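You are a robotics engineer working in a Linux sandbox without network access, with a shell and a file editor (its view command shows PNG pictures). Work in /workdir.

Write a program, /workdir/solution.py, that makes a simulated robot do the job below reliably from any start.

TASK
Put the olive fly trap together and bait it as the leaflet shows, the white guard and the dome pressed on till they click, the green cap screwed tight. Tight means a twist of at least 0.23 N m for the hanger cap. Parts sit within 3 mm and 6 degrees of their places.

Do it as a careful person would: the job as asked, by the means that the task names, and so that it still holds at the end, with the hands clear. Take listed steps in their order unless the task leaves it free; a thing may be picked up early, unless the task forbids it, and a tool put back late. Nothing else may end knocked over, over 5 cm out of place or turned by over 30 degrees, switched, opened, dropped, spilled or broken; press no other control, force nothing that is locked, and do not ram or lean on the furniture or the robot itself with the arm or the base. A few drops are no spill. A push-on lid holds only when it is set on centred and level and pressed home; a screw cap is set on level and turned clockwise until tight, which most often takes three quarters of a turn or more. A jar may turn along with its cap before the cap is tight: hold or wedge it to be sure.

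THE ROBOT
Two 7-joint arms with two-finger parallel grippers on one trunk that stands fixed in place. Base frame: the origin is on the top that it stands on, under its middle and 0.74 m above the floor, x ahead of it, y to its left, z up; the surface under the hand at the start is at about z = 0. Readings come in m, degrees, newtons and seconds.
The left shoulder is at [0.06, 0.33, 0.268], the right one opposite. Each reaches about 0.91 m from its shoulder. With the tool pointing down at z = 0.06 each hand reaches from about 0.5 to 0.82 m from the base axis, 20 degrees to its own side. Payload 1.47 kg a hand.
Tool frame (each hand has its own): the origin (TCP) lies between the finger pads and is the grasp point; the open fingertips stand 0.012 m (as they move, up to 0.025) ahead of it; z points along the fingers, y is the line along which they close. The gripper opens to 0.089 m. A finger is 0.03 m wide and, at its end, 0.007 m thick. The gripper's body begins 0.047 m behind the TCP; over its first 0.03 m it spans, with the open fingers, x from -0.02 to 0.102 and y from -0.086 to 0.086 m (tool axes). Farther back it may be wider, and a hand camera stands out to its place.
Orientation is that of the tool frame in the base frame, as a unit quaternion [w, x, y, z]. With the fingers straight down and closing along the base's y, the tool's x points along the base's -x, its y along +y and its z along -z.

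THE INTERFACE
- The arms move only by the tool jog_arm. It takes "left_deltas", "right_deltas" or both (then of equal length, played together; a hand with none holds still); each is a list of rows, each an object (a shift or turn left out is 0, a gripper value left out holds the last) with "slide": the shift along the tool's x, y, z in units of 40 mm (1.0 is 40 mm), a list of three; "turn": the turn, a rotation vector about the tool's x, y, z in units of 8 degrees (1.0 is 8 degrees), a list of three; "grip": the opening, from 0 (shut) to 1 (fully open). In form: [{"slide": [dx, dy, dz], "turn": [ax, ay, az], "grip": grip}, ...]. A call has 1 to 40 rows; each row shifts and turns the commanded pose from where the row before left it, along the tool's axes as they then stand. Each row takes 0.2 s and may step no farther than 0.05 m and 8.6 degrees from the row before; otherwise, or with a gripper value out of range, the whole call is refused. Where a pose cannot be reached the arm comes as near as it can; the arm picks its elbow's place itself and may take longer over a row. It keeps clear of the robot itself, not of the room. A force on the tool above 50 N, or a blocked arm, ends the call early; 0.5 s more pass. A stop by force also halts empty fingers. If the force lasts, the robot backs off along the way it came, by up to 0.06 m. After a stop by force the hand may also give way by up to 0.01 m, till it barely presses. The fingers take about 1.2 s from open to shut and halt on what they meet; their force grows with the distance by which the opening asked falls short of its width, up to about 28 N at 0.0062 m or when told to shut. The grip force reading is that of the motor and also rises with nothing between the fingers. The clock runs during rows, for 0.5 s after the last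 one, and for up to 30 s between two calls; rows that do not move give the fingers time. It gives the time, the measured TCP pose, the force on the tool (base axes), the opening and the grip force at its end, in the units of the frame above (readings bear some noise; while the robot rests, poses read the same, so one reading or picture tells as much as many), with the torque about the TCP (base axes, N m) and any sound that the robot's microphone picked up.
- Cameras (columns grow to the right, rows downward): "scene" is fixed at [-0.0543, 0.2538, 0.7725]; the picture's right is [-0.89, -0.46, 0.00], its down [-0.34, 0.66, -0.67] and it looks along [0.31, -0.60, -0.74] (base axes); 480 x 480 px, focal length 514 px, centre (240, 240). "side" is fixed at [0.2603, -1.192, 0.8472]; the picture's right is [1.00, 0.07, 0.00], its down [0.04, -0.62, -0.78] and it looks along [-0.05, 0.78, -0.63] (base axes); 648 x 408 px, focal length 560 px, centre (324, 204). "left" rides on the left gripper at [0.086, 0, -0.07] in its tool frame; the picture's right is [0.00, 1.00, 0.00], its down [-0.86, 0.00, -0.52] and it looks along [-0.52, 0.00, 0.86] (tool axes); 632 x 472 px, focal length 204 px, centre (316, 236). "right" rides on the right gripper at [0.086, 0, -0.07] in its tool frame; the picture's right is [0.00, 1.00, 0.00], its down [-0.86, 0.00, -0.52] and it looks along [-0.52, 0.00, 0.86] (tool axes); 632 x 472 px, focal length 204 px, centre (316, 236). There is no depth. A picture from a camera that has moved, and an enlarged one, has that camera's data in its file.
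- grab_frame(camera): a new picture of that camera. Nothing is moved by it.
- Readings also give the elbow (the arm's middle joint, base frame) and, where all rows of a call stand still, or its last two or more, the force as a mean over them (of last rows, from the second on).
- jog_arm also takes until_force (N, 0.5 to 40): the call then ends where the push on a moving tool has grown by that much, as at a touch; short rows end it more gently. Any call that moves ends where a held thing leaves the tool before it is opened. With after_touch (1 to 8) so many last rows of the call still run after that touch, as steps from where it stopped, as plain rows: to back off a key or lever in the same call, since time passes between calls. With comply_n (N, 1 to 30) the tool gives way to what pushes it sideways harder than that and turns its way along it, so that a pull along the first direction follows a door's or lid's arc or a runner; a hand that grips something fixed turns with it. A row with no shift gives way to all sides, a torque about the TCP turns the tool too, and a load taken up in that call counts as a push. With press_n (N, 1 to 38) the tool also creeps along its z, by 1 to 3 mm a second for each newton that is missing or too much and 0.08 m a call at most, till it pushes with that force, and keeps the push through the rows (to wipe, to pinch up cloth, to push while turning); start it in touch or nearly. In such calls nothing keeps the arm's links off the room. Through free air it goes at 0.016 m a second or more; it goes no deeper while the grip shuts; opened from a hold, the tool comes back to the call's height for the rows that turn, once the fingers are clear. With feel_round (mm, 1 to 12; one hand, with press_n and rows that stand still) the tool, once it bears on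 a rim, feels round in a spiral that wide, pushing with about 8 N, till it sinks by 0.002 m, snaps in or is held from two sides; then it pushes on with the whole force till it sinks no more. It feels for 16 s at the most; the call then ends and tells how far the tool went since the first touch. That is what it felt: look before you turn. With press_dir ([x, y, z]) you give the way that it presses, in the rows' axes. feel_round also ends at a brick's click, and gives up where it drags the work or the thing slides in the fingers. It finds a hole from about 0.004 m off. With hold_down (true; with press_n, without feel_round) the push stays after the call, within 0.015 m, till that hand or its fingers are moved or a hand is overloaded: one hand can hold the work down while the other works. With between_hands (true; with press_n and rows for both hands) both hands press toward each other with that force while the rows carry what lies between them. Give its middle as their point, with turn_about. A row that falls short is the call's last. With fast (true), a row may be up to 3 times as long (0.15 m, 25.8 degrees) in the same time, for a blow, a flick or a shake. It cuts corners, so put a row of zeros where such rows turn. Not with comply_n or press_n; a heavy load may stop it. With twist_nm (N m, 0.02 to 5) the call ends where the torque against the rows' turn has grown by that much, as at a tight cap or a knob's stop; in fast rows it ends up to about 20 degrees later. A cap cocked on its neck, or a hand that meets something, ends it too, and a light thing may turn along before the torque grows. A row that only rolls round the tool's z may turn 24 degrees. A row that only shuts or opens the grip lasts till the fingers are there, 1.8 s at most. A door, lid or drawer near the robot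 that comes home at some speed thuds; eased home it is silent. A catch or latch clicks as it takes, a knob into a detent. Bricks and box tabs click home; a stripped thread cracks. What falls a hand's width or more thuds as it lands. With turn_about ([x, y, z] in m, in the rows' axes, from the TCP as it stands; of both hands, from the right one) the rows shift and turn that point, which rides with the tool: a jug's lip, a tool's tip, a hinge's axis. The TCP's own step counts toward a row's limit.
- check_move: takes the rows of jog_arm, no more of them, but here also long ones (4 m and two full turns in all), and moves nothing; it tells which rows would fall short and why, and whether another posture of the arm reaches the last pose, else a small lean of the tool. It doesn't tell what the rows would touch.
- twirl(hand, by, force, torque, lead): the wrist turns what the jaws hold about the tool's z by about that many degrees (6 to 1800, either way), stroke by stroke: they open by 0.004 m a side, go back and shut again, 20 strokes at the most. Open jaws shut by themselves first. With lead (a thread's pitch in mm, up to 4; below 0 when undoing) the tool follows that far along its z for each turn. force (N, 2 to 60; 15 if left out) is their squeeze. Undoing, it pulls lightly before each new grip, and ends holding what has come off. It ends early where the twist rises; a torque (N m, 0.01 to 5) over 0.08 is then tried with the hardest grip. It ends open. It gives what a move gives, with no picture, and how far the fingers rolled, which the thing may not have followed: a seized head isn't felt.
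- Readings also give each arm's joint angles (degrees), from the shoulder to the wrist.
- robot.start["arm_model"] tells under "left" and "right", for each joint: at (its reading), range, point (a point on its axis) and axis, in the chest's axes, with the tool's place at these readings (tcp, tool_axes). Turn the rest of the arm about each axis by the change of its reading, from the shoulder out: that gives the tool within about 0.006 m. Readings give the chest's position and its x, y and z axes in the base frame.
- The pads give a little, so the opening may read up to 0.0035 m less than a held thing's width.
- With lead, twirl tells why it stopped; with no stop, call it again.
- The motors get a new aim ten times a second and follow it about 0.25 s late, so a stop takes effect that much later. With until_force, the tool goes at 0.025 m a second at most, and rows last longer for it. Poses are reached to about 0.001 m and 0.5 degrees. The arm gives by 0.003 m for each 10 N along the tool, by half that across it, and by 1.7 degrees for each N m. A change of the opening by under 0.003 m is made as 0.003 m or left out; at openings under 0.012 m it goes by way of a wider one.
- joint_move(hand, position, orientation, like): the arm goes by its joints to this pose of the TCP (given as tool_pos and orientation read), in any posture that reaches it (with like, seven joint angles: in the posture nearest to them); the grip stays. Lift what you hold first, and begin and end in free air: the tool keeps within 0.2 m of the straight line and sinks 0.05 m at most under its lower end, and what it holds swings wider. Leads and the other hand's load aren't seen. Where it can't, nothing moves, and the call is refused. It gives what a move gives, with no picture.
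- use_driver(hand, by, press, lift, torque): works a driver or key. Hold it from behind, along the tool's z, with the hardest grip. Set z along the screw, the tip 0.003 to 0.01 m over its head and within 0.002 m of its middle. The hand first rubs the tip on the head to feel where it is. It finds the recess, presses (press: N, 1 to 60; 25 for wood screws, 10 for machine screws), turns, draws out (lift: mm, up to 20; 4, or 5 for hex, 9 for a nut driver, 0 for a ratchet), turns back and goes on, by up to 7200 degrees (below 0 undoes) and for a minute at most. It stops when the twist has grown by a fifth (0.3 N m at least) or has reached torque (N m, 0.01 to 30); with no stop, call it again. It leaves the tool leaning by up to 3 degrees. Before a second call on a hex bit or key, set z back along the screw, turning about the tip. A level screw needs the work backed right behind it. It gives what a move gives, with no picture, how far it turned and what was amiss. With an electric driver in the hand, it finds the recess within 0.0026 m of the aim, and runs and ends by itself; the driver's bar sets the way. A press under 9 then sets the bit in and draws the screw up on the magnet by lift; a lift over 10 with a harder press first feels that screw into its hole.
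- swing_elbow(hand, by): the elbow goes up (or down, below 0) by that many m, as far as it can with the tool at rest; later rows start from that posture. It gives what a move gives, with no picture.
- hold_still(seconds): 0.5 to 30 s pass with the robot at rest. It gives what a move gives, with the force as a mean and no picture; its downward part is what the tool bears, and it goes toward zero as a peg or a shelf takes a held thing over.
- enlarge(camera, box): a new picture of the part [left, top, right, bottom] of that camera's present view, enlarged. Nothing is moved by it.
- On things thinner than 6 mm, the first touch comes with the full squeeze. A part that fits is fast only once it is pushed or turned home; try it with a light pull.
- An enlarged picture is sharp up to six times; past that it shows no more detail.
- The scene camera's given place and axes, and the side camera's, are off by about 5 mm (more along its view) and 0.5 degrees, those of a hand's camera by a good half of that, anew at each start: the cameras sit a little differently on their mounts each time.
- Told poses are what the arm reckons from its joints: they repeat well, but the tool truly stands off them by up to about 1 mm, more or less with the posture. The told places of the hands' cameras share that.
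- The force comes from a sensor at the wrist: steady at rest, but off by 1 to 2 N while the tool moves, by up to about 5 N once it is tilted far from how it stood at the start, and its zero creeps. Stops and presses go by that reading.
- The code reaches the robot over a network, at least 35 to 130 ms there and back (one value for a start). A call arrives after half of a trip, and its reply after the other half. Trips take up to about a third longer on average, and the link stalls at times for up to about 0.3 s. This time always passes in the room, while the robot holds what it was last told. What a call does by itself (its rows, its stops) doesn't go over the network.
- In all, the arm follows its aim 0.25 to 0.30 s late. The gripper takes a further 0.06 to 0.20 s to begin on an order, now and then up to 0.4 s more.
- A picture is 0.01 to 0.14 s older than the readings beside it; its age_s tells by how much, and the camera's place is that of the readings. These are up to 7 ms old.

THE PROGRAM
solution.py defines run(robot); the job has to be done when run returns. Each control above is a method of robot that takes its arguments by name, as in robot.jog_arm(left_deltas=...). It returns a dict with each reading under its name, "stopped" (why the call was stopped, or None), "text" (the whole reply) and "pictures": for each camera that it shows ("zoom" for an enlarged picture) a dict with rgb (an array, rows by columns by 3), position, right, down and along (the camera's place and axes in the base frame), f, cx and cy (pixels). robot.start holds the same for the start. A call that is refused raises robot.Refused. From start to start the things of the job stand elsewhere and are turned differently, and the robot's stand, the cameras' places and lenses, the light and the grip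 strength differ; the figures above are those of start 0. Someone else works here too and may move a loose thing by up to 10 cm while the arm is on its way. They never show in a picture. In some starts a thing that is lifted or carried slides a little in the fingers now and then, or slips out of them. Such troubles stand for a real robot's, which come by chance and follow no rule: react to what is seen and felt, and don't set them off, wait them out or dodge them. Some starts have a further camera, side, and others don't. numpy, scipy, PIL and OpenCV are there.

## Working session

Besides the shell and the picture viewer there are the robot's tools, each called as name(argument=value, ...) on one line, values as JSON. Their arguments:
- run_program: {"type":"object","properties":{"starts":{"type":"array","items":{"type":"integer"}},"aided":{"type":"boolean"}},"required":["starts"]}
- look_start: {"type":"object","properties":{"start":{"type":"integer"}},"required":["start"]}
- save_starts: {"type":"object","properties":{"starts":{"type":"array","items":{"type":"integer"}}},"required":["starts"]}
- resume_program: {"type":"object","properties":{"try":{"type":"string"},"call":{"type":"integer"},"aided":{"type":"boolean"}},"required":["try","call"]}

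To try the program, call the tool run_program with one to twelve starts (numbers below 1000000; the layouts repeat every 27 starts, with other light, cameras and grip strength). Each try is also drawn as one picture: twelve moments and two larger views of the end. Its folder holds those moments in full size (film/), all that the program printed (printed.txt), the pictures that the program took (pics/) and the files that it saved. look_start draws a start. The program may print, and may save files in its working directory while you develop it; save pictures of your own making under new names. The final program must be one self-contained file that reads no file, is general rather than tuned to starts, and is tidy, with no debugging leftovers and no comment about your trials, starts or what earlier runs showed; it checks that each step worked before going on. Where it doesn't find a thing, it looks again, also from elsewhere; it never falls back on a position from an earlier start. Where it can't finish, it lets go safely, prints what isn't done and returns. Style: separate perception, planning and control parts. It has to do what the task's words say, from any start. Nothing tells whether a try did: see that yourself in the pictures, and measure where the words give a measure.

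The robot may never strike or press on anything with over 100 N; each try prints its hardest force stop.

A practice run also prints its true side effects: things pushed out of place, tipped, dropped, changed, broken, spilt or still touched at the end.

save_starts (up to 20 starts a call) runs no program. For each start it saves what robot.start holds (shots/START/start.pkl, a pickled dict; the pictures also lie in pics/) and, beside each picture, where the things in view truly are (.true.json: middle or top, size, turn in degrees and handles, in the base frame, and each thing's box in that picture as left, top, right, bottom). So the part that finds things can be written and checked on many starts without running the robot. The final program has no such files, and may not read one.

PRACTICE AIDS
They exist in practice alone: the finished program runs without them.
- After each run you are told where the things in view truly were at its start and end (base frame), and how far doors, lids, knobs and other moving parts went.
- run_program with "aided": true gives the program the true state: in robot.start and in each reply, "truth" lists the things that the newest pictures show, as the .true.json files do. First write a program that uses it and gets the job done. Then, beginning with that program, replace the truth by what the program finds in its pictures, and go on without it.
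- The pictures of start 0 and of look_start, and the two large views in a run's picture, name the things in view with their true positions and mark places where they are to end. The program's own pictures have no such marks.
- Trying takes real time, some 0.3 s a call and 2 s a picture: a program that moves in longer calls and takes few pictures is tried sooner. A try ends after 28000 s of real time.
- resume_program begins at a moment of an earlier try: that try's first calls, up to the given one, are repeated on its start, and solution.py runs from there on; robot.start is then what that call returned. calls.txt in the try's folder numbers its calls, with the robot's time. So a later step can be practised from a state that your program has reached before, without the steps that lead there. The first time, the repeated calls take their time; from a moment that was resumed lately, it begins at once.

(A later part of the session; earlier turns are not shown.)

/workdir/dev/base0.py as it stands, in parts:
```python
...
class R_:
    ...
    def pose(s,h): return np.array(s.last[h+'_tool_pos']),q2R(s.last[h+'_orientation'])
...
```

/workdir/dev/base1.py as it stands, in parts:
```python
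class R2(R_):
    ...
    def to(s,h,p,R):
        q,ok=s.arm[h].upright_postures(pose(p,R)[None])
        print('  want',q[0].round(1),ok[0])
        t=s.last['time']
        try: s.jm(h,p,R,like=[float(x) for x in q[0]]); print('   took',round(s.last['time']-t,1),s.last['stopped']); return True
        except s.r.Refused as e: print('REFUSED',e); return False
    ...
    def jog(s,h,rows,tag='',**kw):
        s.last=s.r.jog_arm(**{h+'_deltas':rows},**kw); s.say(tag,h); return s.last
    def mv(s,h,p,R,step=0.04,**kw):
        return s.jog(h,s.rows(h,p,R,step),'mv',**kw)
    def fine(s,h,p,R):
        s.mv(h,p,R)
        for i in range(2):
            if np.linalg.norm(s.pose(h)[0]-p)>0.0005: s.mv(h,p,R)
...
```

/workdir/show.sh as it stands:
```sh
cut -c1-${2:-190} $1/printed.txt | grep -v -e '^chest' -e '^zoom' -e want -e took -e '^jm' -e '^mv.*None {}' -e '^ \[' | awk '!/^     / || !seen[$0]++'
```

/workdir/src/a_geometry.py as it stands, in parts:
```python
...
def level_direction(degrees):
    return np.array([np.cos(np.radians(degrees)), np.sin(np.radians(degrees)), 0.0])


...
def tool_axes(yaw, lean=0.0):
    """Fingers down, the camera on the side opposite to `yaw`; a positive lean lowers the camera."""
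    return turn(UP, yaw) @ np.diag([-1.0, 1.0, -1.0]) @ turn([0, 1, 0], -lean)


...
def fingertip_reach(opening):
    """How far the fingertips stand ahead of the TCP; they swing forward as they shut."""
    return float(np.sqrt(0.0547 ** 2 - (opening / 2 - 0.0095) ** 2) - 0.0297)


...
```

run_program(starts=[0], aided=true)

```text
start 0: the program ran to its end; ended at 219 s after 152 calls; force stops 0; side effects: trap top is still touched; picture: runs/014_start0/film.png
truly, at the start (base frame, m): fly trap base middle [0.275, -0.156, 0.021], turned -170.0 degrees; bait tablet middle [0.2, -0.392, 0.01], turned 172.0 degrees; bait tablet middle [0.157, -0.182, 0.01], turned -30.0 degrees; lure cage middle [0.411, -0.123, 0.024], turned -59.0 degrees; scent lure middle [0.354, -0.051, 0.026], turned 86.0 degrees; bee guard middle [0.274, -0.001, 0.007], turned -111.0 degrees; trap dome middle [0.332, -0.349, 0.054], turned 179.0 degrees; hanger cap middle [0.251, -0.485, 0.025], turned 7.0 degrees; fly trap leaflet middle [0.577, -0.208, 0.133], turned -88.0 degrees; right harvest box middle [0.59, -0.64, 0.038], turned -88.0 degrees
truly, at the end (base frame, m): fly trap base middle [0.233, -0.256, 0.021], turned -169.0 degrees; bait tablet middle [0.2, -0.392, 0.01], turned 172.0 degrees; bait tablet middle [0.236, -0.162, 0.01], turned -68.0 degrees; lure cage middle [0.36, -0.181, 0.016], turned -55.0 degrees; scent lure middle [0.214, -0.284, 0.016], turned 10.0 degrees; bee guard middle [0.233, -0.256, 0.04], turned -112.0 degrees; trap dome middle [0.233, -0.256, 0.084], turned 179.0 degrees; hanger cap middle [0.226, -0.257, 0.163], turned -22.0 degrees; fly trap leaflet middle [0.577, -0.208, 0.133], turned -88.0 degrees; left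 harvest box middle [0.59, 0.24, 0.038], turned -92.0 degrees
0.36, -0.181, 0.016] -55.0 81 [-0.011, 0.043]
     scent lure [0.214, -0.285, 0.016] 10.0 100 [0.001, 0.032]
     bee guard [0.233, -0.256, 0.04] -112.0 0 [0.033, 0.047]
     trap dome [0.233, -0.256, 0.084] 179.0 0 [0.03, 0.138]
     hanger cap [0.316, -0.401, 0.025] -69.0 90 [-0.01, 0.06]
  want [-15.4 -43.    0.  145.9   0.   77.1 -85.5] True
jm right [ 0.316 -0.401  0.27 ] [0.3156, -0.4012, 0.2703] [-16.5, -43.2, 0.6, 146.1, 0.6, 77.1, -86.0]
   took 3.3 None
 [0.3158, -0.4011, 0.27] F [0.3, 0.4, 0.0] T [-0.05, 0.05, 0.0] w 0.07 0.1 q7 -86.0 None {}
mv [0.3157, -0.4013, 0.0933] F [0.5, 0.3, -0.2] T [-0.05, 0.09, 0.0] w 0.07 0.0 q7 -85.4 None {}
mv [0.316, -0.4013, 0.0426] F [0.1, 0.1, 0.0] T [-0.02, 0.02, 0.0] w 0.07 0.0 q7 -85.1 None {}
shut [0.3157, -0.4012, 0.0428] F [0.2, 0.2, 0.6] T [-0.03, 0.02, 0.0] w 0.0671 27.5 q7 -85.1 None {}
mv [0.3163, -0.4008, 0.2696] F [0.2, 0.0, -0.4] T [-0.01, 0.03, -0.01] w 0.0671 27.0 q7 -85.8 None {}
  want [ 23.2 -61.7   0.  154.    0.   87.7 -96.8] True
jm right [ 0.233 -0.256  0.27 ] [0.233, -0.2561, 0.2698] [24.5, -61.9, -0.7, 154.1, -0.8, 87.7, -95.7]
   took 1.6 None
mv [0.2326, -0.2563, 0.2131] F [0.2, 0.2, -0.3] T [-0.03, 0.04, 0.0] w 0.0671 26.8 q7 -95.5 None {}
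mv [0.2333, -0.256, 0.2128] F [0.2, 0.4, -0.2] T [-0.06, 0.03, 0.0] w 0.0671 26.8 q7 -96.2 None {}
mv [0.2333, -0.2558, 0.1807] F [0.3, 0.2, -0.1] T [-0.02, 0.05, 0.0] w 0.0671 26.5 q7 -95.6 stopped in row 19 (right hand): the force on the tool changed by as mu {}
expected z 0.1677579831865465
     fly trap base [0.233, -0.256, 0.021] -169.0 0 [0.0, 0.042]
     bait tablet [0.2, -0.392, 0.01] 172.0 0 [0.0, 0.02]
     bait tablet [0.236, -0.162, 0.01] -68.0 0 [0.0, 0.02]
     lure cage [0.36, -0.181, 0.016] -55.0 81 [-0.011, 0.043]
     scent lure [0.214, -0.284, 0.016] 10.0 100 [0.0, 0.032]
     bee guard [0.233, -0.256, 0.04] -112.0 0 [0.033, 0.047]
     trap dome [0.233, -0.256, 0.084] 179.0 0 [0.03, 0.138]
     hanger cap [0.226, -0.257, 0.163] -22.0 91 [0.127, 0.198]
     fly trap base [0.233, -0.256, 0.021] -169.0 0 [0.0, 0.042]
     bait tablet [0.2, -0.392, 0.01] 172.0 0 [0.0, 0.02]
     bait tablet [0.236, -0.162, 0.01] -68.0 0 [0.0, 0.02]
     lure cage [0.36, -0.181, 0.016] -55.0 81 [-0.011, 0.043]
     scent lure [0.214, -0.284, 0.016] 10.0 100 [0.0, 0.032]
     bee guard [0.233, -0.256, 0.04] -112.0 0 [0.033, 0.047]
     trap dome [0.233, -0.256, 0.084] 179.0 0 [0.03, 0.138]
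     hanger cap [0.226, -0.257, 0.163] -22.0 91 [0.128, 0.199]
```

```bash
cd /workdir; ./show.sh runs/014_start0 200 | head -130
```

```text
shut [0.1597, -0.1789, 0.0385] F [0.1, -0.4, -0.1] T [0.06, 0.01, 0.0] w 0.0203 28.5 q7 51.5 None {}
mv [0.2396, -0.1616, 0.0551] F [0.1, -0.2, 0.8] T [0.04, -0.02, 0.0] w 0.0203 27.6 q7 32.4 stopped in row 3 (right hand): the force on the tool changed by as muc {}
expected z 0.04099085846830346
open [0.2382, -0.1624, 0.0553] F [-0.2, 0.0, 0.5] T [0.01, -0.03, 0.0] w 0.0252 0.0 q7 32.5 None {}
     fly trap base [0.239, -0.247, 0.021] -169.0 0 [0.0, 0.042]
     bait tablet [0.2, -0.392, 0.01] 172.0 0 [0.0, 0.02]
     bait tablet [0.236, -0.162, 0.01] -68.0 0 [0.0, 0.02]
     lure cage [0.411, -0.123, 0.024] -59.0 0 [0.0, 0.047]
     scent lure [0.354, -0.051, 0.026] 86.0 0 [0.0, 0.052]
     bee guard [0.274, -0.001, 0.007] -111.0 0 [0.0, 0.014]
     trap dome [0.332, -0.349, 0.054] 179.0 0 [0.0, 0.108]
     hanger cap [0.251, -0.485, 0.025] 7.0 90 [0.0, 0.05]
mv [0.1975, -0.391, 0.0872] F [-0.2, 0.1, -0.1] T [-0.01, -0.02, 0.0] w 0.0412 0.1 q7 49.0 None {'right hand out of reach, approached as far as the arm can': 'row 1 (row 1: joint 2, 4 at its end (1 is
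mv [0.1971, -0.3923, 0.0853] F [0.3, -0.1, 0.0] T [0.02, 0.04, 0.0] w 0.0412 0.1 q7 48.5 None {'right hand out of reach, approached as far as the arm can': 'row 1 (row 1: joint 2, 4 at its end (1 is a
mv [0.1983, -0.3922, 0.0828] F [-0.3, -0.1, 0.0] T [0.02, -0.04, 0.0] w 0.0412 0.1 q7 49.3 None {'right hand out of reach, approached as far as the arm can': 'row 1 (row 1: joint 2, 4 at its end (1 is
shut [0.1982, -0.3921, 0.0827] F [-0.4, -0.1, 0.0] T [0.02, -0.05, 0.0] w 0.0 15.8 q7 49.3 None {}
mv [0.2751, -0.2405, 0.0353] F [0.1, -0.2, 0.5] T [0.04, 0.01, 0.0] w 0.0 21.8 q7 11.8 stopped in row 14 (right hand): the force on the tool changed by as mu {}
expected z 0.04099085846830346
open [0.2752, -0.2406, 0.0362] F [0.7, -0.2, 2.8] T [0.04, 0.03, 0.01] w 0.0248 0.0 q7 11.8 None {}
     fly trap base [0.239, -0.253, 0.021] -169.0 0 [0.0, 0.042]
shut [0.2735, -0.0021, 0.0272] F [0.1, -0.2, 0.5] T [0.0, 0.02, -0.01] w 0.0425 27.1 q7 -31.4 None {}
mv [0.2393, -0.2539, 0.0617] F [0.1, 0.1, 0.8] T [-0.01, 0.01, -0.01] w 0.0425 27.5 q7 -17.0 stopped in row 10 (left hand): the force on the tool changed by as muc {}
expected z 0.05977747189237726
open [0.2393, -0.2539, 0.0616] F [0.3, 0.1, 0.1] T [-0.01, 0.04, -0.01] w 0.0599 0.1 q7 -17.0 None {}
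narrow [0.2392, -0.2533, 0.0912] F [0.2, 0.1, 0.1] T [-0.02, 0.03, -0.01] w 0.02 0.0 q7 -16.9 None {}
mv [0.2391, -0.2535, 0.0734] F [0.2, 0.3, 0.4] T [-0.02, 0.03, -0.01] w 0.02 0.0 q7 -16.8 stopped in row 11 (left hand): the force on the tool changed by as muc {}
push 10 [0.2395, -0.2541, 0.0732] F [0.4, 0.0, 0.8] T [0.0, 0.02, -0.01] w 0.02 0.1 q7 -16.7 stopped in row 6 (left hand): the force on the tool changed by as much {}
push 16 [0.2393, -0.254, 0.0732] F [0.1, 0.4, 1.2] T [0.03, 0.03, -0.01] w 0.02 0.1 q7 -16.7 stopped in row 9 (left hand): the force on the tool changed by as much {}
push 22 [0.2407, -0.2568, 0.0723] F [0.1, 0.6, 1.5] T [0.02, 0.07, -0.01] w 0.02 0.1 q7 -16.7 stopped in row 13 (left hand): the force on the tool changed by as muc {'heard': 'snap'}
open [0.2408, -0.2566, 0.082] F [0.0, 0.0, -0.1] T [0.0, -0.01, -0.01] w 0.0553 0.0 q7 -16.7 None {}
     fly trap base [0.241, -0.258, 0.021] -168.0 0 [0.0, 0.042]
     bee guard [0.241, -0.258, 0.04] -112.0 0 [0.033, 0.047]
shut [0.3318, -0.3491, 0.116] F [-0.2, 0.3, 0.2] T [-0.03, -0.01, 0.0] w 0.04 27.6 q7 -23.2 None {}
mv [0.2417, -0.2579, 0.1477] F [-0.2, -0.2, 0.6] T [0.0, -0.02, 0.0] w 0.04 27.5 q7 1.3 stopped in row 12 (right hand): the force on the tool changed by as mu {}
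expected z 0.1511149607451311
open [0.2417, -0.2579, 0.1476] F [0.1, -0.2, 0.0] T [0.04, 0.02, 0.0] w 0.0596 0.1 q7 1.3 None {}
narrow [0.2412, -0.2582, 0.1778] F [0.1, 0.0, 0.2] T [0.01, 0.02, 0.0] w 0.0196 0.1 q7 1.3 None {}
mv [0.2417, -0.2578, 0.1646] F [0.0, -0.2, 0.7] T [0.02, 0.03, 0.0] w 0.0196 0.1 q7 1.2 stopped in row 9 (right hand): the force on the tool changed by as muc {}
push 10 [0.2417, -0.2578, 0.1646] F [-0.5, -0.1, 0.7] T [0.0, -0.02, -0.01] w 0.0196 0.1 q7 1.2 stopped in row 5 (right hand): the force on the tool changed by as muc {}
push 16 [0.2421, -0.2577, 0.1646] F [-0.4, -0.1, 1.0] T [0.03, 0.0, -0.01] w 0.0196 0.1 q7 1.2 stopped in row 7 (right hand): the force on the tool changed by as muc {}
push 22 [0.2425, -0.2577, 0.1648] F [-0.2, 0.1, 1.6] T [-0.02, 0.04, 0.0] w 0.0196 0.1 q7 1.1 stopped in row 9 (right hand): the force on the tool changed by as muc {}
push 28 [0.2433, -0.2573, 0.1646] F [0.0, -0.1, 2.8] T [0.01, 0.03, 0.0] w 0.0196 0.0 q7 1.1 stopped in row 11 (right hand): the force on the tool changed by as mu {}
push 33 [0.2444, -0.2568, 0.1633] F [-0.8, -0.7, 1.8] T [0.07, 0.05, 0.0] w 0.0196 0.0 q7 1.1 stopped in row 13 (right hand): the force on the tool changed by as mu {'heard': 'snap'}
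open [0.244, -0.2568, 0.1732] F [0.4, 0.1, -0.2] T [0.0, 0.07, -0.01] w 0.0547 0.0 q7 1.1 None {}
     fly trap base [0.245, -0.256, 0.021] -169.0 0 [0.0, 0.042]
     bee guard [0.245, -0.256, 0.04] -112.0 0 [0.033, 0.047]
     trap dome [0.245, -0.256, 0.084] 179.0 0 [0.03, 0.138]
shut [0.4114, -0.1224, 0.062] F [0.4, 0.0, 0.4] T [-0.01, 0.06, -0.01] w 0.0256 27.5 q7 -81.9 None {}
expected z 0.17138791074954232
open [0.2455, -0.2562, 0.1626] F [0.5, 0.6, 3.6] T [0.05, 0.11, -0.01] w 0.0347 0.1 q7 -16.9 None {}
     fly trap base [0.232, -0.256, 0.021] -169.0 0 [0.0, 0.042]
     lure cage [0.36, -0.181, 0.016] -55.0 81 [-0.011, 0.043]
     bee guard [0.232, -0.256, 0.04] -112.0 0 [0.033, 0.047]
     trap dome [0.232, -0.256, 0.084] 179.0 0 [0.03, 0.138]
shut [0.3533, -0.0514, 0.0682] F [0.4, 0.3, -0.1] T [-0.05, 0.06, 0.0] w 0.0164 27.4 q7 -81.9 None {}
expected z 0.17947942940448444
open [0.2322, -0.2563, 0.1687] F [0.3, -0.2, 0.2] T [0.03, 0.05, 0.0] w 0.0252 0.2 q7 -14.7 None {}
     fly trap base [0.233, -0.256, 0.021] -169.0 0 [0.0, 0.042]
     scent lure [0.214, -0.285, 0.016] 10.0 100 [0.001, 0.032]
     bee guard [0.233, -0.256, 0.04] -112.0 0 [0.033, 0.047]
     trap dome [0.233, -0.256, 0.084] 179.0 0 [0.03, 0.138]
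shut [0.2466, -0.486, 0.0336] F [0.4, 0.6, 0.6] T [-0.05, 0.01, 0.05] w 0.0504 27.2 q7 -12.8 None {}
mv [0.38, -0.4004, 0.1292] F [0.7, 0.1, -0.3] T [-0.01, 0.04, -0.01] w 0.034 0.9 q7 -119.3 stopped in row 12 (right hand): the held thing left the tool; the comm {'heard': 'thud'}
mv [0.3813, -0.4004, 0.0368] F [0.8, 0.6, 0.3] T [-0.03, 0.05, -0.04] w 0.0 19.8 q7 -163.7 stopped in row 9 (right hand): the force on the tool changed by as muc {}
open [0.3797, -0.4002, 0.0368] F [0.9, 0.7, -0.1] T [-0.06, 0.08, -0.06] w 0.07 0.1 q7 -163.3 None {}
     hanger cap [0.316, -0.401, 0.025] -69.0 90 [-0.01, 0.06]
shut [0.3157, -0.4012, 0.0428] F [0.2, 0.2, 0.6] T [-0.03, 0.02, 0.0] w 0.0671 27.5 q7 -85.1 None {}
mv [0.2333, -0.2558, 0.1807] F [0.3, 0.2, -0.1] T [-0.02, 0.05, 0.0] w 0.0671 26.5 q7 -95.6 stopped in row 19 (right hand): the force on the tool changed by as mu {}
expected z 0.1677579831865465
     scent lure [0.214, -0.284, 0.016] 10.0 100 [0.0, 0.032]
     hanger cap [0.226, -0.257, 0.163] -22.0 91 [0.127, 0.198]
     hanger cap [0.226, -0.257, 0.163] -22.0 91 [0.128, 0.199]
```

View /workdir/runs/014_start0/film.png

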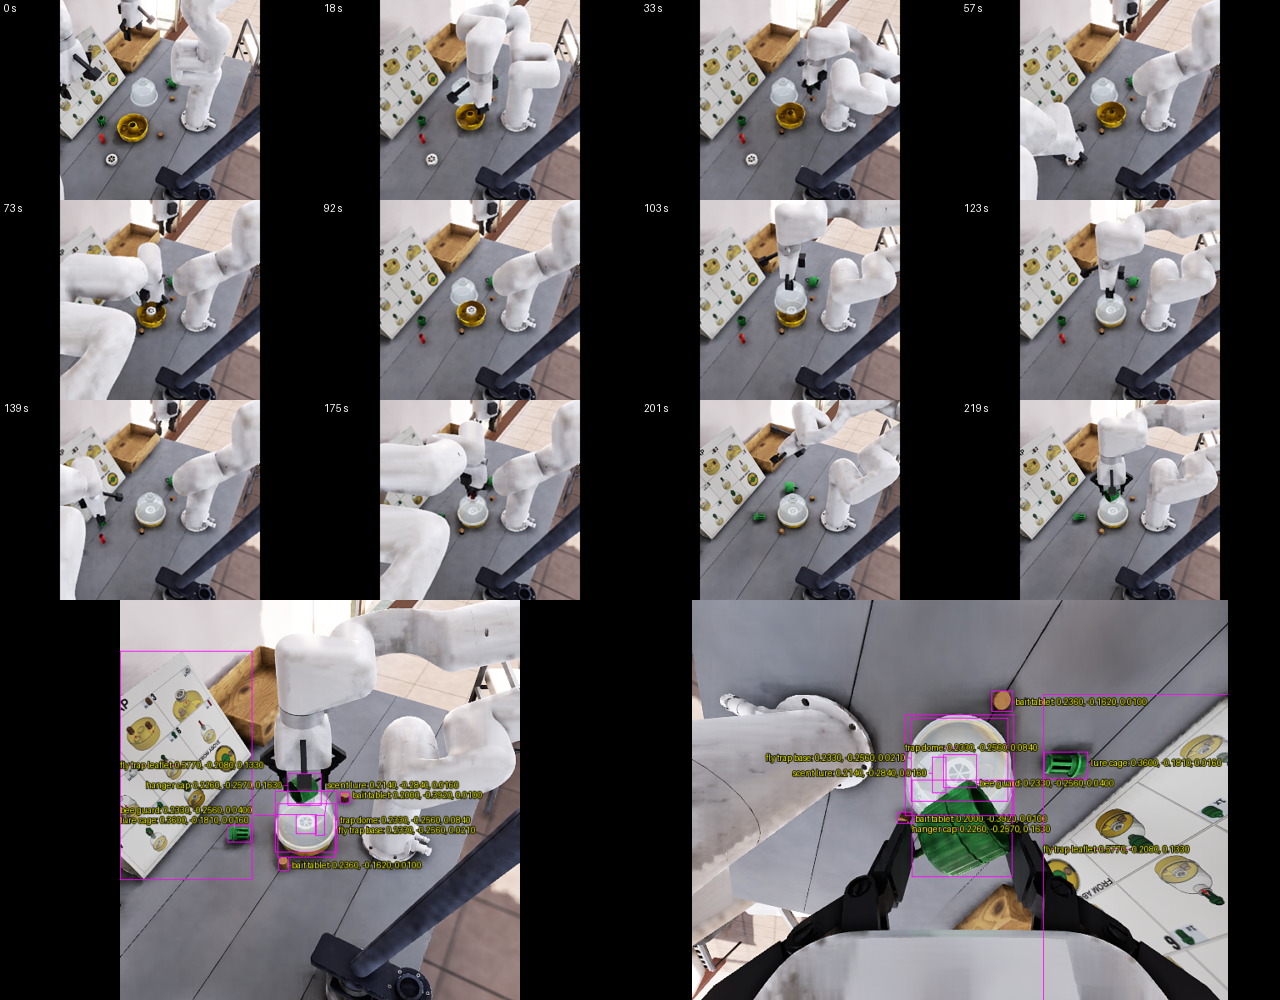

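```bash
cd /workdir; grep -n -A14 'w 0.0256' runs/014_start0/printed.txt | cut -c1-330 | head -40; grep -n -B3 -A3 'left the tool' runs/014_start0/printed.txt | cut -c1-300; sed -n 95,140p runs/014_start0/calls.txt | cut -c1-200
```

```text
183:shut [0.4114, -0.1224, 0.062] F [0.4, 0.0, 0.4] T [-0.01, 0.06, -0.01] w 0.0256 27.5 q7 -81.9 None {}
184:mv [0.4106, -0.1224, 0.2602] F [0.2, -0.1, -0.3] T [0.02, 0.03, 0.0] w 0.0256 28.6 q7 -81.8 None {}
185-  want [ 72.5  28.8  -0.   72.8  -0.   78.4 -17.5] True
186-jm left [ 0.245 -0.256  0.26 ] [0.319, -0.2075, 0.2616] [62.0, 24.8, 2.7, 78.5, -0.7, 76.9, -46.2]
187-   took 1.7 stopped (left hand): the held thing left the tool; the commanded pose is now the measured one
188-mv [0.2546, -0.2529, 0.2105] F [0.2, 0.1, 0.0] T [0.0, 0.04, -0.01] w 0.0 16.9 q7 -16.9 None {}
189-mv [0.2451, -0.2553, 0.2117] F [0.4, -0.2, 0.3] T [0.03, 0.06, -0.01] w 0.0 17.5 q7 -16.7 None {}
190-mv [0.2445, -0.2568, 0.212] F [0.2, -0.1, 0.1] T [0.01, 0.03, -0.01] w 0.0 17.1 q7 -16.6 None {}
191-mv [0.2446, -0.257, 0.1622] F [-0.6, 0.1, 2.7] T [-0.04, 0.06, -0.02] w 0.0 22.1 q7 -16.8 None {}
192-expected z 0.17138791074954232
193-open [0.2455, -0.2562, 0.1626] F [0.5, 0.6, 3.6] T [0.05, 0.11, -0.01] w 0.0347 0.1 q7 -16.9 None {}
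194-mv [0.2445, -0.256, 0.2577] F [0.5, 0.2, 0.3] T [-0.03, 0.08, -0.01] w 0.0347 0.1 q7 -16.7 None {}
195-     fly trap base [0.232, -0.256, 0.021] -169.0 0 [0.0, 0.042]
196-     bait tablet [0.2, -0.392, 0.01] 172.0 0 [0.0, 0.02]
197-     bait tablet [0.236, -0.162, 0.01] -68.0 0 [0.0, 0.02]
198-     lure cage [0.36, -0.181, 0.016] -55.0 81 [-0.011, 0.043]
184-mv [0.4106, -0.1224, 0.2602] F [0.2, -0.1, -0.3] T [0.02, 0.03, 0.0] w 0.0256 28.6 q7 -81.8 None {}
185-  want [ 72.5  28.8  -0.   72.8  -0.   78.4 -17.5] True
186-jm left [ 0.245 -0.256  0.26 ] [0.319, -0.2075, 0.2616] [62.0, 24.8, 2.7, 78.5, -0.7, 76.9, -46.2]
187:   took 1.7 stopped (left hand): the held thing left the tool; the commanded pose is now the measured one
188-mv [0.2546, -0.2529, 0.2105] F [0.2, 0.1, 0.0] T [0.0, 0.04, -0.01] w 0.0 16.9 q7 -16.9 None {}
189-mv [0.2451, -0.2553, 0.2117] F [0.4, -0.2, 0.3] T [0.03, 0.06, -0.01] w 0.0 17.5 q7 -16.7 None {}
190-mv [0.2445, -0.2568, 0.212] F [0.2, -0.1, 0.1] T [0.01, 0.03, -0.01] w 0.0 17.1 q7 -16.6 None {}
--
254-mv [0.2465, -0.4859, 0.0334] F [0.5, 0.2, 0.2] T [-0.01, 0.03, 0.01] w 0.0707 0.1 q7 -12.7 None {}
255-shut [0.2466, -0.486, 0.0336] F [0.4, 0.6, 0.6] T [-0.05, 0.01, 0.05] w 0.0504 27.2 q7 -12.8 None {}
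256-mv [0.2469, -0.4849, 0.1353] F [0.5, 0.1, 0.3] T [-0.01, 0.01, 0.0] w 0.0504 27.7 q7 -18.3 None {}
257:mv [0.38, -0.4004, 0.1292] F [0.7, 0.1, -0.3] T [-0.01, 0.04, -0.01] w 0.034 0.9 q7 -119.3 stopped in row 12 (right hand): the held thing left the tool; the comm {'heard': 'thud'}
258-mv [0.3802, -0.4002, 0.0499] F [1.1, 0.4, 0.0] T [-0.03, 0.12, -0.02] w 0.0 20.2 q7 -159.2 None {}
259-mv [0.3813, -0.4004, 0.0368] F [0.8, 0.6, 0.3] T [-0.03, 0.05, -0.04] w 0.0 19.8 q7 -163.7 stopped in row 9 (right hand): the force on the tool changed by as muc {}
260-open [0.3797, -0.4002, 0.0368] F [0.9, 0.7, -0.1] T [-0.06, 0.08, -0.06] w 0.07 0.1 q7 -163.3 None {}
95 136.4 s jog_arm
96 136.5 s grab_frame
97 137.5 s jog_arm
98 138.9 s jog_arm
99 140.5 s jog_arm
100 142.2 s joint_move
101 143.4 s jog_arm
102 144.2 s jog_arm
103 145.0 s jog_arm
104 151.0 s jog_arm
105 152.4 s jog_arm
106 153.8 s jog_arm
107 153.8 s grab_frame
108 154.0 s grab_frame
109 156.0 s joint_move
110 156.8 s jog_arm
111 158.4 s jog_arm
112 158.6 s grab_frame
113 159.6 s jog_arm
114 160.4 s jog_arm
115 161.2 s jog_arm
116 162.6 s jog_arm
117 164.4 s jog_arm
118 166.5 s joint_move
119 167.5 s jog_arm
120 168.3 s jog_arm
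121 175.3 s jog_arm
122 176.5 s jog_arm
123 177.7 s jog_arm
124 180.0 s joint_move
125 180.1 s grab_frame
126 180.2 s grab_frame
127 181.6 s joint_move
128 182.8 s jog_arm
129 184.0 s jog_arm
130 186.2 s jog_arm
131 188.1 s jog_arm
132 189.3 s jog_arm
133 193.6 s jog_arm
134 194.6 s jog_arm
135 197.0 s jog_arm
136 198.8 s jog_arm
137 200.9 s jog_arm
138 201.0 s grab_frame
139 201.1 s grab_frame
140 204.2 s joint_move
```

```bash
cd /workdir; cat > dev/e10.py <<'EOF'
def run(robot):
    r=R2(robot)
    B=np.array([0.275,-0.156,0]); P={}; T={}
    def tr(cams=('scene','side'),quiet=False):
        for c in cams:
            for t in robot.grab_frame(camera=c)['truth']:
                P[t['name']]=t['centre']; T[t['name']]=t
                if t['name']=='fly trap base': B[:2]=t['centre'][:2]
        if not quiet: print('  ==',[(n[-4:],T[n]['centre'],T[n]['yaw'],T[n]['tilt'],T[n]['foot_top_z'][0]) for n in ('fly trap base','trap dome','hanger cap')])
    def pick(h,name,yaw,w,tipz,off=0,hz=0.2):
        for k in range(3):
            c=P[name]
            R=tool_axes(yaw); p=np.array([c[0],c[1],tipz+fingertip_reach(w)])+R[:,0]*off
            assert r.to(h,[p[0],p[1],hz],R); r.jog(h,[{'grip':min(1,(w+0.02)/0.089)}]); r.mv(h,p+[0,0,0.06],R)
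            tr((h,))
            if P[name]==c: break
            print('MOVED'); r.mv(h,[p[0],p[1],hz],R)
        r.fine(h,p,R); r.jog(h,[{'grip':0}],'shut'); r.mv(h,[p[0],p[1],hz],R); return p[2]
    def place(h,yaw,z,off=0,hz=0.2,over=0.015,f=4):
        for k in range(3):
            c=B.copy()
            R=tool_axes(yaw); p=np.array([c[0],c[1],z])+R[:,0]*off
            assert r.to(h,[p[0],p[1],hz],R); tr()
            if np.allclose(c,B): break
        assert r.last[h+'_width']>0.03
        r.fine(h,p+[0,0,over],R); r.mv(h,p-[0,0,0.012],R,step=0.002,until_force=f); print('expected z',z); return p,R
    def rel(h,w,hz=0.2):
        r.jog(h,[{'grip':(w)/0.089}],'open'); p,R=r.pose(h); r.mv(h,[p[0],p[1],hz],R)
    def push(h,w):
        p,R=r.pose(h); r.jog(h,[{'grip':0.06/0.089}],'open'); r.mv(h,p+[0,0,0.03],R); r.jog(h,[{'grip':w/0.089}],'narrow'); r.mv(h,p-[0,0,0.02],R,step=0.002,until_force=3)
        for f in (22,28,33,37):
            o=r.jog(h,[{'slide':[0,0,1.5/40]}]*24,'push %d'%f,until_force=f)
            if 'heard' in o: break
        p,R=r.pose(h); r.mv(h,p+[0,0,0.01],R)
    r.to('left',[0.3,0.3,0.3],tool_axes(135))
    h='right'
    r.to(h,[0.3,-0.5,0.3],tool_axes(150)); tr()
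    z=pick(h,'trap dome',200,0.0386,0.092,hz=0.22); p,R=place(h,200,z+0.035,hz=0.22)
    push(h,0.02)
    rel(h,0.055,0.25); tr()
    for k in range(3):
        if T['hanger cap']['tilt']<10: break
        yw=T['hanger cap']['yaw']; a=level_direction(yw); C=np.array(P['hanger cap'])-a*0.011
        R=tool_axes(yw+180,45); p=C-R[:,2]*0.010+[0,0,0.002]
        r.to(h,p+[0,0,0.15],R); r.jog(h,[{'grip':0.8}]); r.mv(h,p+[0,0,0.06],R); 
        c=P['hanger cap']; tr((h,))
        if c!=P['hanger cap']: continue
        r.mv(h,p,R,step=0.005,until_force=4); r.jog(h,[{'grip':0}],'shut'); r.mv(h,p+[0,0,0.1],R)
        R=tool_axes(187,-45); r.mv(h,[0.36,-0.4,0.13],R); r.mv(h,[0.36,-0.4,0.05],R); r.mv(h,[0.36,-0.4,0.01],R,step=0.002,until_force=4); rel(h,0.07)
        tr()
    z=pick(h,'hanger cap',250,0.05,0.020,hz=0.27); place(h,310,z+0.142-0.017,hz=0.27,over=0.045); tr()
    for k in range(4):
        for i in range(8):
            o=r.jog(h,[{'turn':[0,0,1]}]*3,'turn',press_n=6,twist_nm=0.3)
            tr(('scene',))
            if o['stopped']: break
        r.jog(h,[{}]*3,'rest')
        if o['stopped']: break
        p,R=r.pose(h)
        r.jog(h,[{'grip':0.06/0.089}],'open')
        r.jog(h,[{'turn':[0,0,-3]}]*8,'back')
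        r.mv(h,p,r.pose(h)[1])
        r.jog(h,[{'grip':0}],'shut')
EOF
cat src/a_geometry.py dev/base0.py dev/base1.py dev/e10.py > solution.py
```

```text
(no output)
```

run_program(starts=[0], aided=true)

```text
start 0: the program crashed; ended at 18 s after 16 calls; force stops 0; side effects: none; picture: runs/015_start0/film.png
truly, at the start (base frame, m): fly trap base middle [0.275, -0.156, 0.021], turned -170.0 degrees; bait tablet middle [0.2, -0.392, 0.01], turned 172.0 degrees; bait tablet middle [0.157, -0.182, 0.01], turned -30.0 degrees; lure cage middle [0.411, -0.123, 0.024], turned -59.0 degrees; scent lure middle [0.354, -0.051, 0.026], turned 86.0 degrees; bee guard middle [0.274, -0.001, 0.007], turned -111.0 degrees; trap dome middle [0.332, -0.349, 0.054], turned 179.0 degrees; hanger cap middle [0.251, -0.485, 0.025], turned 7.0 degrees; fly trap leaflet middle [0.577, -0.208, 0.133], turned -88.0 degrees; right harvest box middle [0.59, -0.64, 0.038], turned -88.0 degrees
truly, at the end (base frame, m): fly trap base middle [0.275, -0.156, 0.021], turned -170.0 degrees; bait tablet middle [0.2, -0.392, 0.01], turned 172.0 degrees; bait tablet middle [0.157, -0.182, 0.01], turned -30.0 degrees; lure cage middle [0.411, -0.123, 0.024], turned -59.0 degrees; scent lure middle [0.354, -0.051, 0.026], turned 86.0 degrees; bee guard middle [0.274, -0.001, 0.007], turned -111.0 degrees; trap dome middle [0.335, -0.42, 0.054], turned 177.0 degrees; hanger cap middle [0.251, -0.485, 0.025], turned 7.0 degrees; fly trap leaflet middle [0.577, -0.208, 0.133], turned -88.0 degrees; left harvest box middle [0.59, 0.24, 0.038], turned -92.0 degrees
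  want [  7.1 -48.1  -0.  143.6  -0.   84.4 -37.9] True
jm left [0.3 0.3 0.3] [0.2996, 0.3002, 0.3] [7.2, -48.2, -0.1, 143.7, 0.0, 84.3, -37.9]
   took 2.6 None
  want [-35.3 -36.7   0.  137.4   0.   79.3  -5.3] True
jm right [ 0.3 -0.5  0.3] [0.2997, -0.5003, 0.2996] [-36.5, -36.5, 0.8, 137.3, 0.6, 79.4, -6.2]
   took 3.8 None
  == [('base', [0.275, -0.156, 0.021], -170.0, 0, 0.0), ('dome', [0.332, -0.349, 0.054], 179.0, 0, 0.0), (' cap', [0.251, -0.485, 0.025], 7.0, 90, 0.0)]
  want [ -3.9 -40.3   0.  152.6   0.   67.7 -24. ] True
jm right [ 0.332 -0.349  0.22 ] [0.3322, -0.3486, 0.2201] [-3.6, -40.3, 0.0, 152.7, -0.3, 67.6, -23.7]
   took 1.6 None
 [0.332, -0.349, 0.2197] F [-0.3, -0.1, -0.1] T [0.02, -0.04, 0.0] w 0.0589 0.0 q7 -23.8 None {}
mv [0.332, -0.3491, 0.1768] F [-0.1, -0.1, 0.6] T [0.02, -0.02, 0.0] w 0.0589 0.1 q7 -24.1 None {}
  == [('base', [0.275, -0.156, 0.021], -170.0, 0, 0.0), ('dome', [0.332, -0.349, 0.054], 179.0, 0, 0.0), (' cap', [0.251, -0.485, 0.025], 7.0, 90, 0.0)]
mv [0.3315, -0.3489, 0.1158] F [-0.1, -0.1, 0.1] T [0.03, -0.02, 0.0] w 0.0589 0.0 q7 -24.1 None {}
mv [0.3325, -0.3481, 0.1156] F [-0.3, 0.1, 0.1] T [-0.01, -0.05, 0.0] w 0.0589 0.0 q7 -23.0 None {}
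mv [0.3323, -0.3496, 0.1168] F [0.2, 0.2, 0.1] T [-0.02, 0.02, 0.0] w 0.0589 0.1 q7 -23.7 None {}
shut [0.3321, -0.3498, 0.1167] F [-0.2, 0.2, 0.1] T [0.01, -0.04, 0.0] w 0.04 28.4 q7 -24.1 None {}
mv [0.3317, -0.3491, 0.2196] F [0.2, -0.2, -0.2] T [0.03, 0.03, 0.0] w 0.0072 1.2 q7 -23.7 stopped in row 3 (right hand): the held thing left the tool; the comma {}
  want [ 39.  -39.3   0.  152.1   0.   67.3  19. ] True
jm right [ 0.275 -0.156  0.22 ] [0.2744, -0.1557, 0.22] [37.8, -39.3, 1.2, 152.1, 0.7, 67.4, 18.3]
   took 1.7 None
  == [('base', [0.275, -0.156, 0.021], -170.0, 0, 0.0), ('dome', [0.335, -0.42, 0.054], 177.0, 0, 0.0), (' cap', [0.251, -0.485, 0.025], 7.0, 90, 0.0)]
Traceback (most recent call last):
  File "solution.py", line 294, in run
    z=pick(h,'trap dome',200,0.0386,0.092,hz=0.22); p,R=place(h,200,z+0.035,hz=0.22)
                                                        ~~~~~^^^^^^^^^^^^^^^^^^^^^^^
  File "solution.py", line 281, in place
    assert r.last[h+'_width']>0.03
           ^^^^^^^^^^^^^^^^^^^^^^^
AssertionError
```

View /workdir/runs/015_start0/film.png

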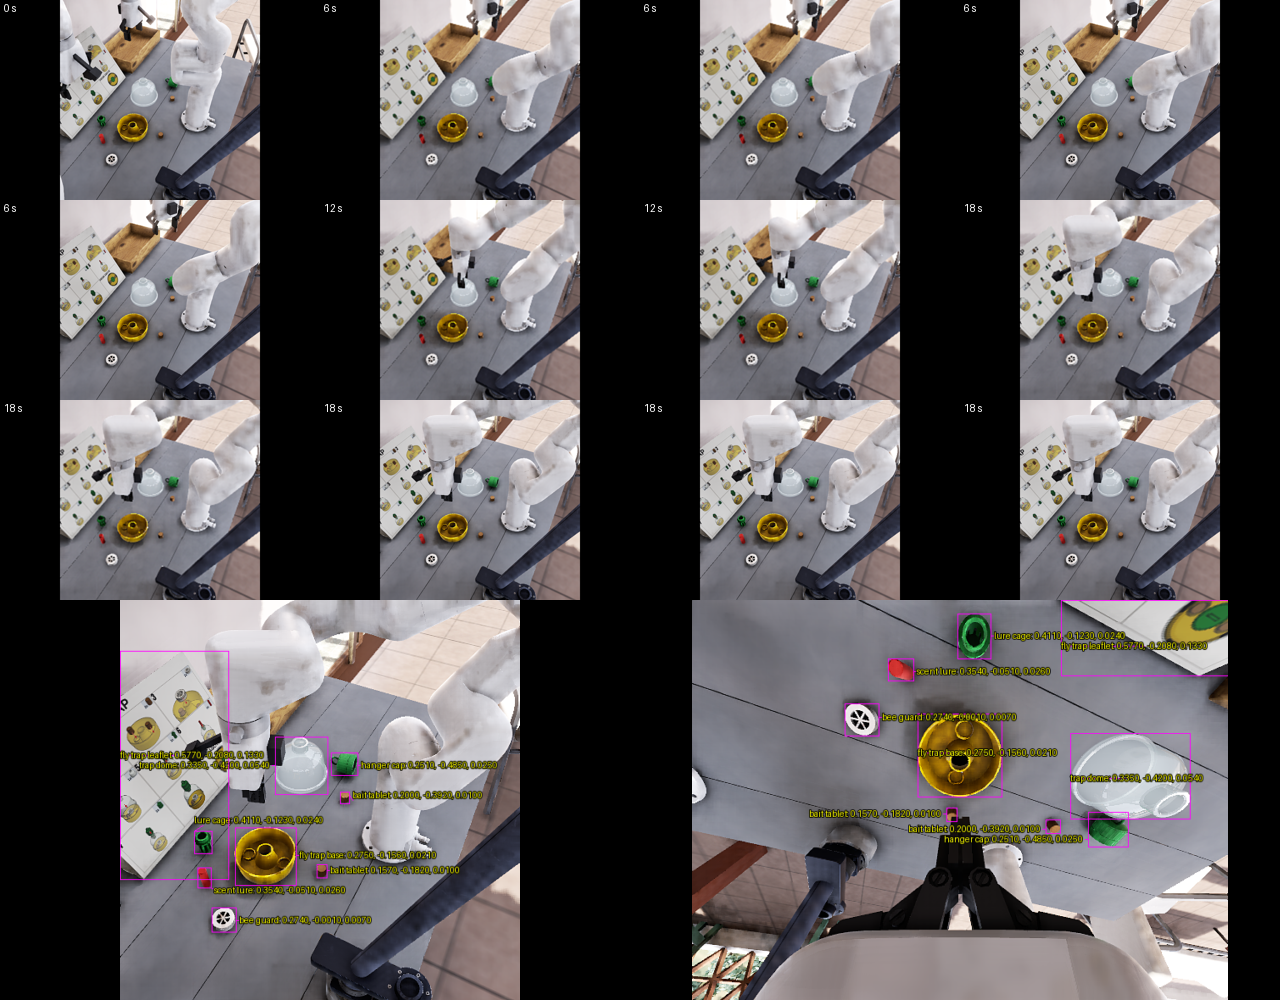

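```bash
cd /workdir; python - <<'EOF'
s=open('dev/e10.py').read()
s=s.replace("""    z=pick(h,'trap dome',200,0.0386,0.092,hz=0.22); p,R=place(h,200,z+0.035,hz=0.22)
""","""    for k in range(4):
        try:
            z=pick(h,'trap dome',200,0.0386,0.092,hz=0.22); p,R=place(h,200,z+0.035,hz=0.22); break
        except AssertionError: tr()
""")
s=s.replace("""        r.mv(h,p,R,step=0.005,until_force=4); r.jog(h,[{'grip':0}],'shut'); r.mv(h,p+[0,0,0.1],R)
        R=tool_axes(187,-45); r.mv(h,[0.36,-0.4,0.13],R); r.mv(h,[0.36,-0.4,0.05],R); r.mv(h,[0.36,-0.4,0.01],R,step=0.002,until_force=4); rel(h,0.07)
""","""        r.mv(h,p,R,step=0.005,until_force=4); r.jog(h,[{'grip':0}],'shut'); r.mv(h,p+[0,0,0.05],R)
        R=tool_axes(187,-45); r.mv(h,[0.34,-0.44,0.08],R); r.mv(h,[0.34,-0.44,0.05],R); r.mv(h,[0.34,-0.44,0.01],R,step=0.002,until_force=4); rel(h,0.07)
""")
open('dev/e10.py','w').write(s)
EOF
cat src/a_geometry.py dev/base0.py dev/base1.py dev/e10.py > solution.py
```

```text
(no output)
```

run_program(starts=[0], aided=true)

```text
start 0: the program ran to its end; ended at 204 s after 171 calls; force stops 0; side effects: trap top is still touched; picture: runs/016_start0/film.png
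truly, at the start (base frame, m): fly trap base middle [0.275, -0.156, 0.021], turned -170.0 degrees; bait tablet middle [0.2, -0.392, 0.01], turned 172.0 degrees; bait tablet middle [0.157, -0.182, 0.01], turned -30.0 degrees; lure cage middle [0.411, -0.123, 0.024], turned -59.0 degrees; scent lure middle [0.354, -0.051, 0.026], turned 86.0 degrees; bee guard middle [0.274, -0.001, 0.007], turned -111.0 degrees; trap dome middle [0.332, -0.349, 0.054], turned 179.0 degrees; hanger cap middle [0.251, -0.485, 0.025], turned 7.0 degrees; fly trap leaflet middle [0.577, -0.208, 0.133], turned -88.0 degrees; right harvest box middle [0.59, -0.64, 0.038], turned -88.0 degrees
truly, at the end (base frame, m): fly trap base middle [0.279, -0.147, 0.021], turned 54.0 degrees; bait tablet middle [0.2, -0.392, 0.01], turned 172.0 degrees; bait tablet middle [0.157, -0.182, 0.01], turned -30.0 degrees; lure cage middle [0.411, -0.123, 0.024], turned -59.0 degrees; scent lure middle [0.354, -0.051, 0.026], turned 86.0 degrees; bee guard middle [0.274, -0.001, 0.007], turned -111.0 degrees; trap dome middle [0.279, -0.147, 0.084], turned 42.0 degrees; hanger cap middle [0.282, -0.146, 0.159], turned 178.0 degrees; fly trap leaflet middle [0.577, -0.208, 0.133], turned -88.0 degrees; left harvest box middle [0.59, 0.24, 0.038], turned -92.0 degrees
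0.1, 0.01] w 0.0376 28.0 q7 -67.4 None {}
  == [('base', [0.283, -0.156, 0.021], 92.0, 0, 0.0), ('dome', [0.283, -0.156, 0.084], 80.0, 0, 0.03), (' cap', [0.286, -0.155, 0.157], -87.0, 119, 0.115)]
turn [0.2838, -0.1507, 0.1843] F [1.7, 0.7, 4.4] T [-0.11, 0.05, 0.02] w 0.0376 27.6 q7 -45.8 None {}
  == [('base', [0.28, -0.155, 0.021], 89.0, 0, 0.0), ('dome', [0.28, -0.155, 0.084], 77.0, 0, 0.03), (' cap', [0.284, -0.156, 0.157], -112.0, 120, 0.114)]
turn [0.2841, -0.1505, 0.1847] F [-0.6, -1.5, 7.2] T [-0.11, 0.13, 0.06] w 0.0376 28.1 q7 -24.5 None {}
  == [('base', [0.28, -0.154, 0.021], 82.0, 0, 0.0), ('dome', [0.28, -0.154, 0.084], 70.0, 0, 0.03), (' cap', [0.282, -0.155, 0.157], -136.0, 120, 0.115)]
turn [0.2839, -0.1509, 0.1843] F [0.8, -0.6, 5.6] T [-0.08, 0.12, 0.03] w 0.0376 27.3 q7 -3.6 None {}
  == [('base', [0.279, -0.152, 0.021], 79.0, 0, 0.0), ('dome', [0.279, -0.152, 0.084], 67.0, 0, 0.03), (' cap', [0.28, -0.155, 0.157], -159.0, 120, 0.114)]
turn [0.2841, -0.1503, 0.1843] F [0.2, -0.3, 5.9] T [-0.06, 0.09, 0.04] w 0.0376 28.1 q7 17.6 None {}
  == [('base', [0.278, -0.149, 0.021], 71.0, 0, 0.0), ('dome', [0.278, -0.149, 0.084], 60.0, 0, 0.03), (' cap', [0.279, -0.152, 0.157], 177.0, 121, 0.114)]
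turn [0.2837, -0.1507, 0.1843] F [-0.6, -0.5, 6.5] T [0.0, 0.11, 0.02] w 0.0376 27.8 q7 38.8 None {}
  == [('base', [0.279, -0.148, 0.021], 66.0, 0, 0.0), ('dome', [0.279, -0.148, 0.084], 55.0, 0, 0.03), (' cap', [0.278, -0.15, 0.157], 152.0, 121, 0.115)]
turn [0.2834, -0.1509, 0.1841] F [-0.7, 0.4, 5.8] T [-0.04, 0.04, 0.05] w 0.0376 27.8 q7 59.3 None {}
  == [('base', [0.282, -0.144, 0.021], 61.0, 0, 0.0), ('dome', [0.282, -0.144, 0.084], 49.0, 0, 0.03), (' cap', [0.279, -0.148, 0.157], 129.0, 121, 0.114)]
turn [0.2832, -0.1504, 0.1844] F [-0.1, 1.5, 5.7] T [0.04, 0.02, 0.0] w 0.0376 27.9 q7 80.1 None {}
  == [('base', [0.283, -0.144, 0.021], 54.0, 0, 0.0), ('dome', [0.283, -0.144, 0.084], 42.0, 0, 0.03), (' cap', [0.28, -0.145, 0.157], 105.0, 121, 0.115)]
rest [0.2834, -0.1506, 0.1844] F [-0.8, 1.6, 6.1] T [0.07, 0.04, 0.01] w 0.0376 27.8 q7 80.0 None {}
open [0.2832, -0.1508, 0.1844] F [0.0, 0.3, 0.0] T [-0.04, 0.01, 0.0] w 0.0599 0.1 q7 80.1 None {}
back [0.2825, -0.1516, 0.1807] F [0.1, 0.4, 0.2] T [-0.05, 0.03, 0.0] w 0.0599 0.1 q7 -88.5 None {}
mv [0.2839, -0.1507, 0.1844] F [0.5, 0.2, 0.1] T [-0.03, 0.08, 0.0] w 0.0599 0.1 q7 -88.3 None {}
shut [0.284, -0.1509, 0.1856] F [0.1, -0.2, 2.4] T [0.04, -0.03, -0.01] w 0.0376 27.8 q7 -88.2 None {}
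```

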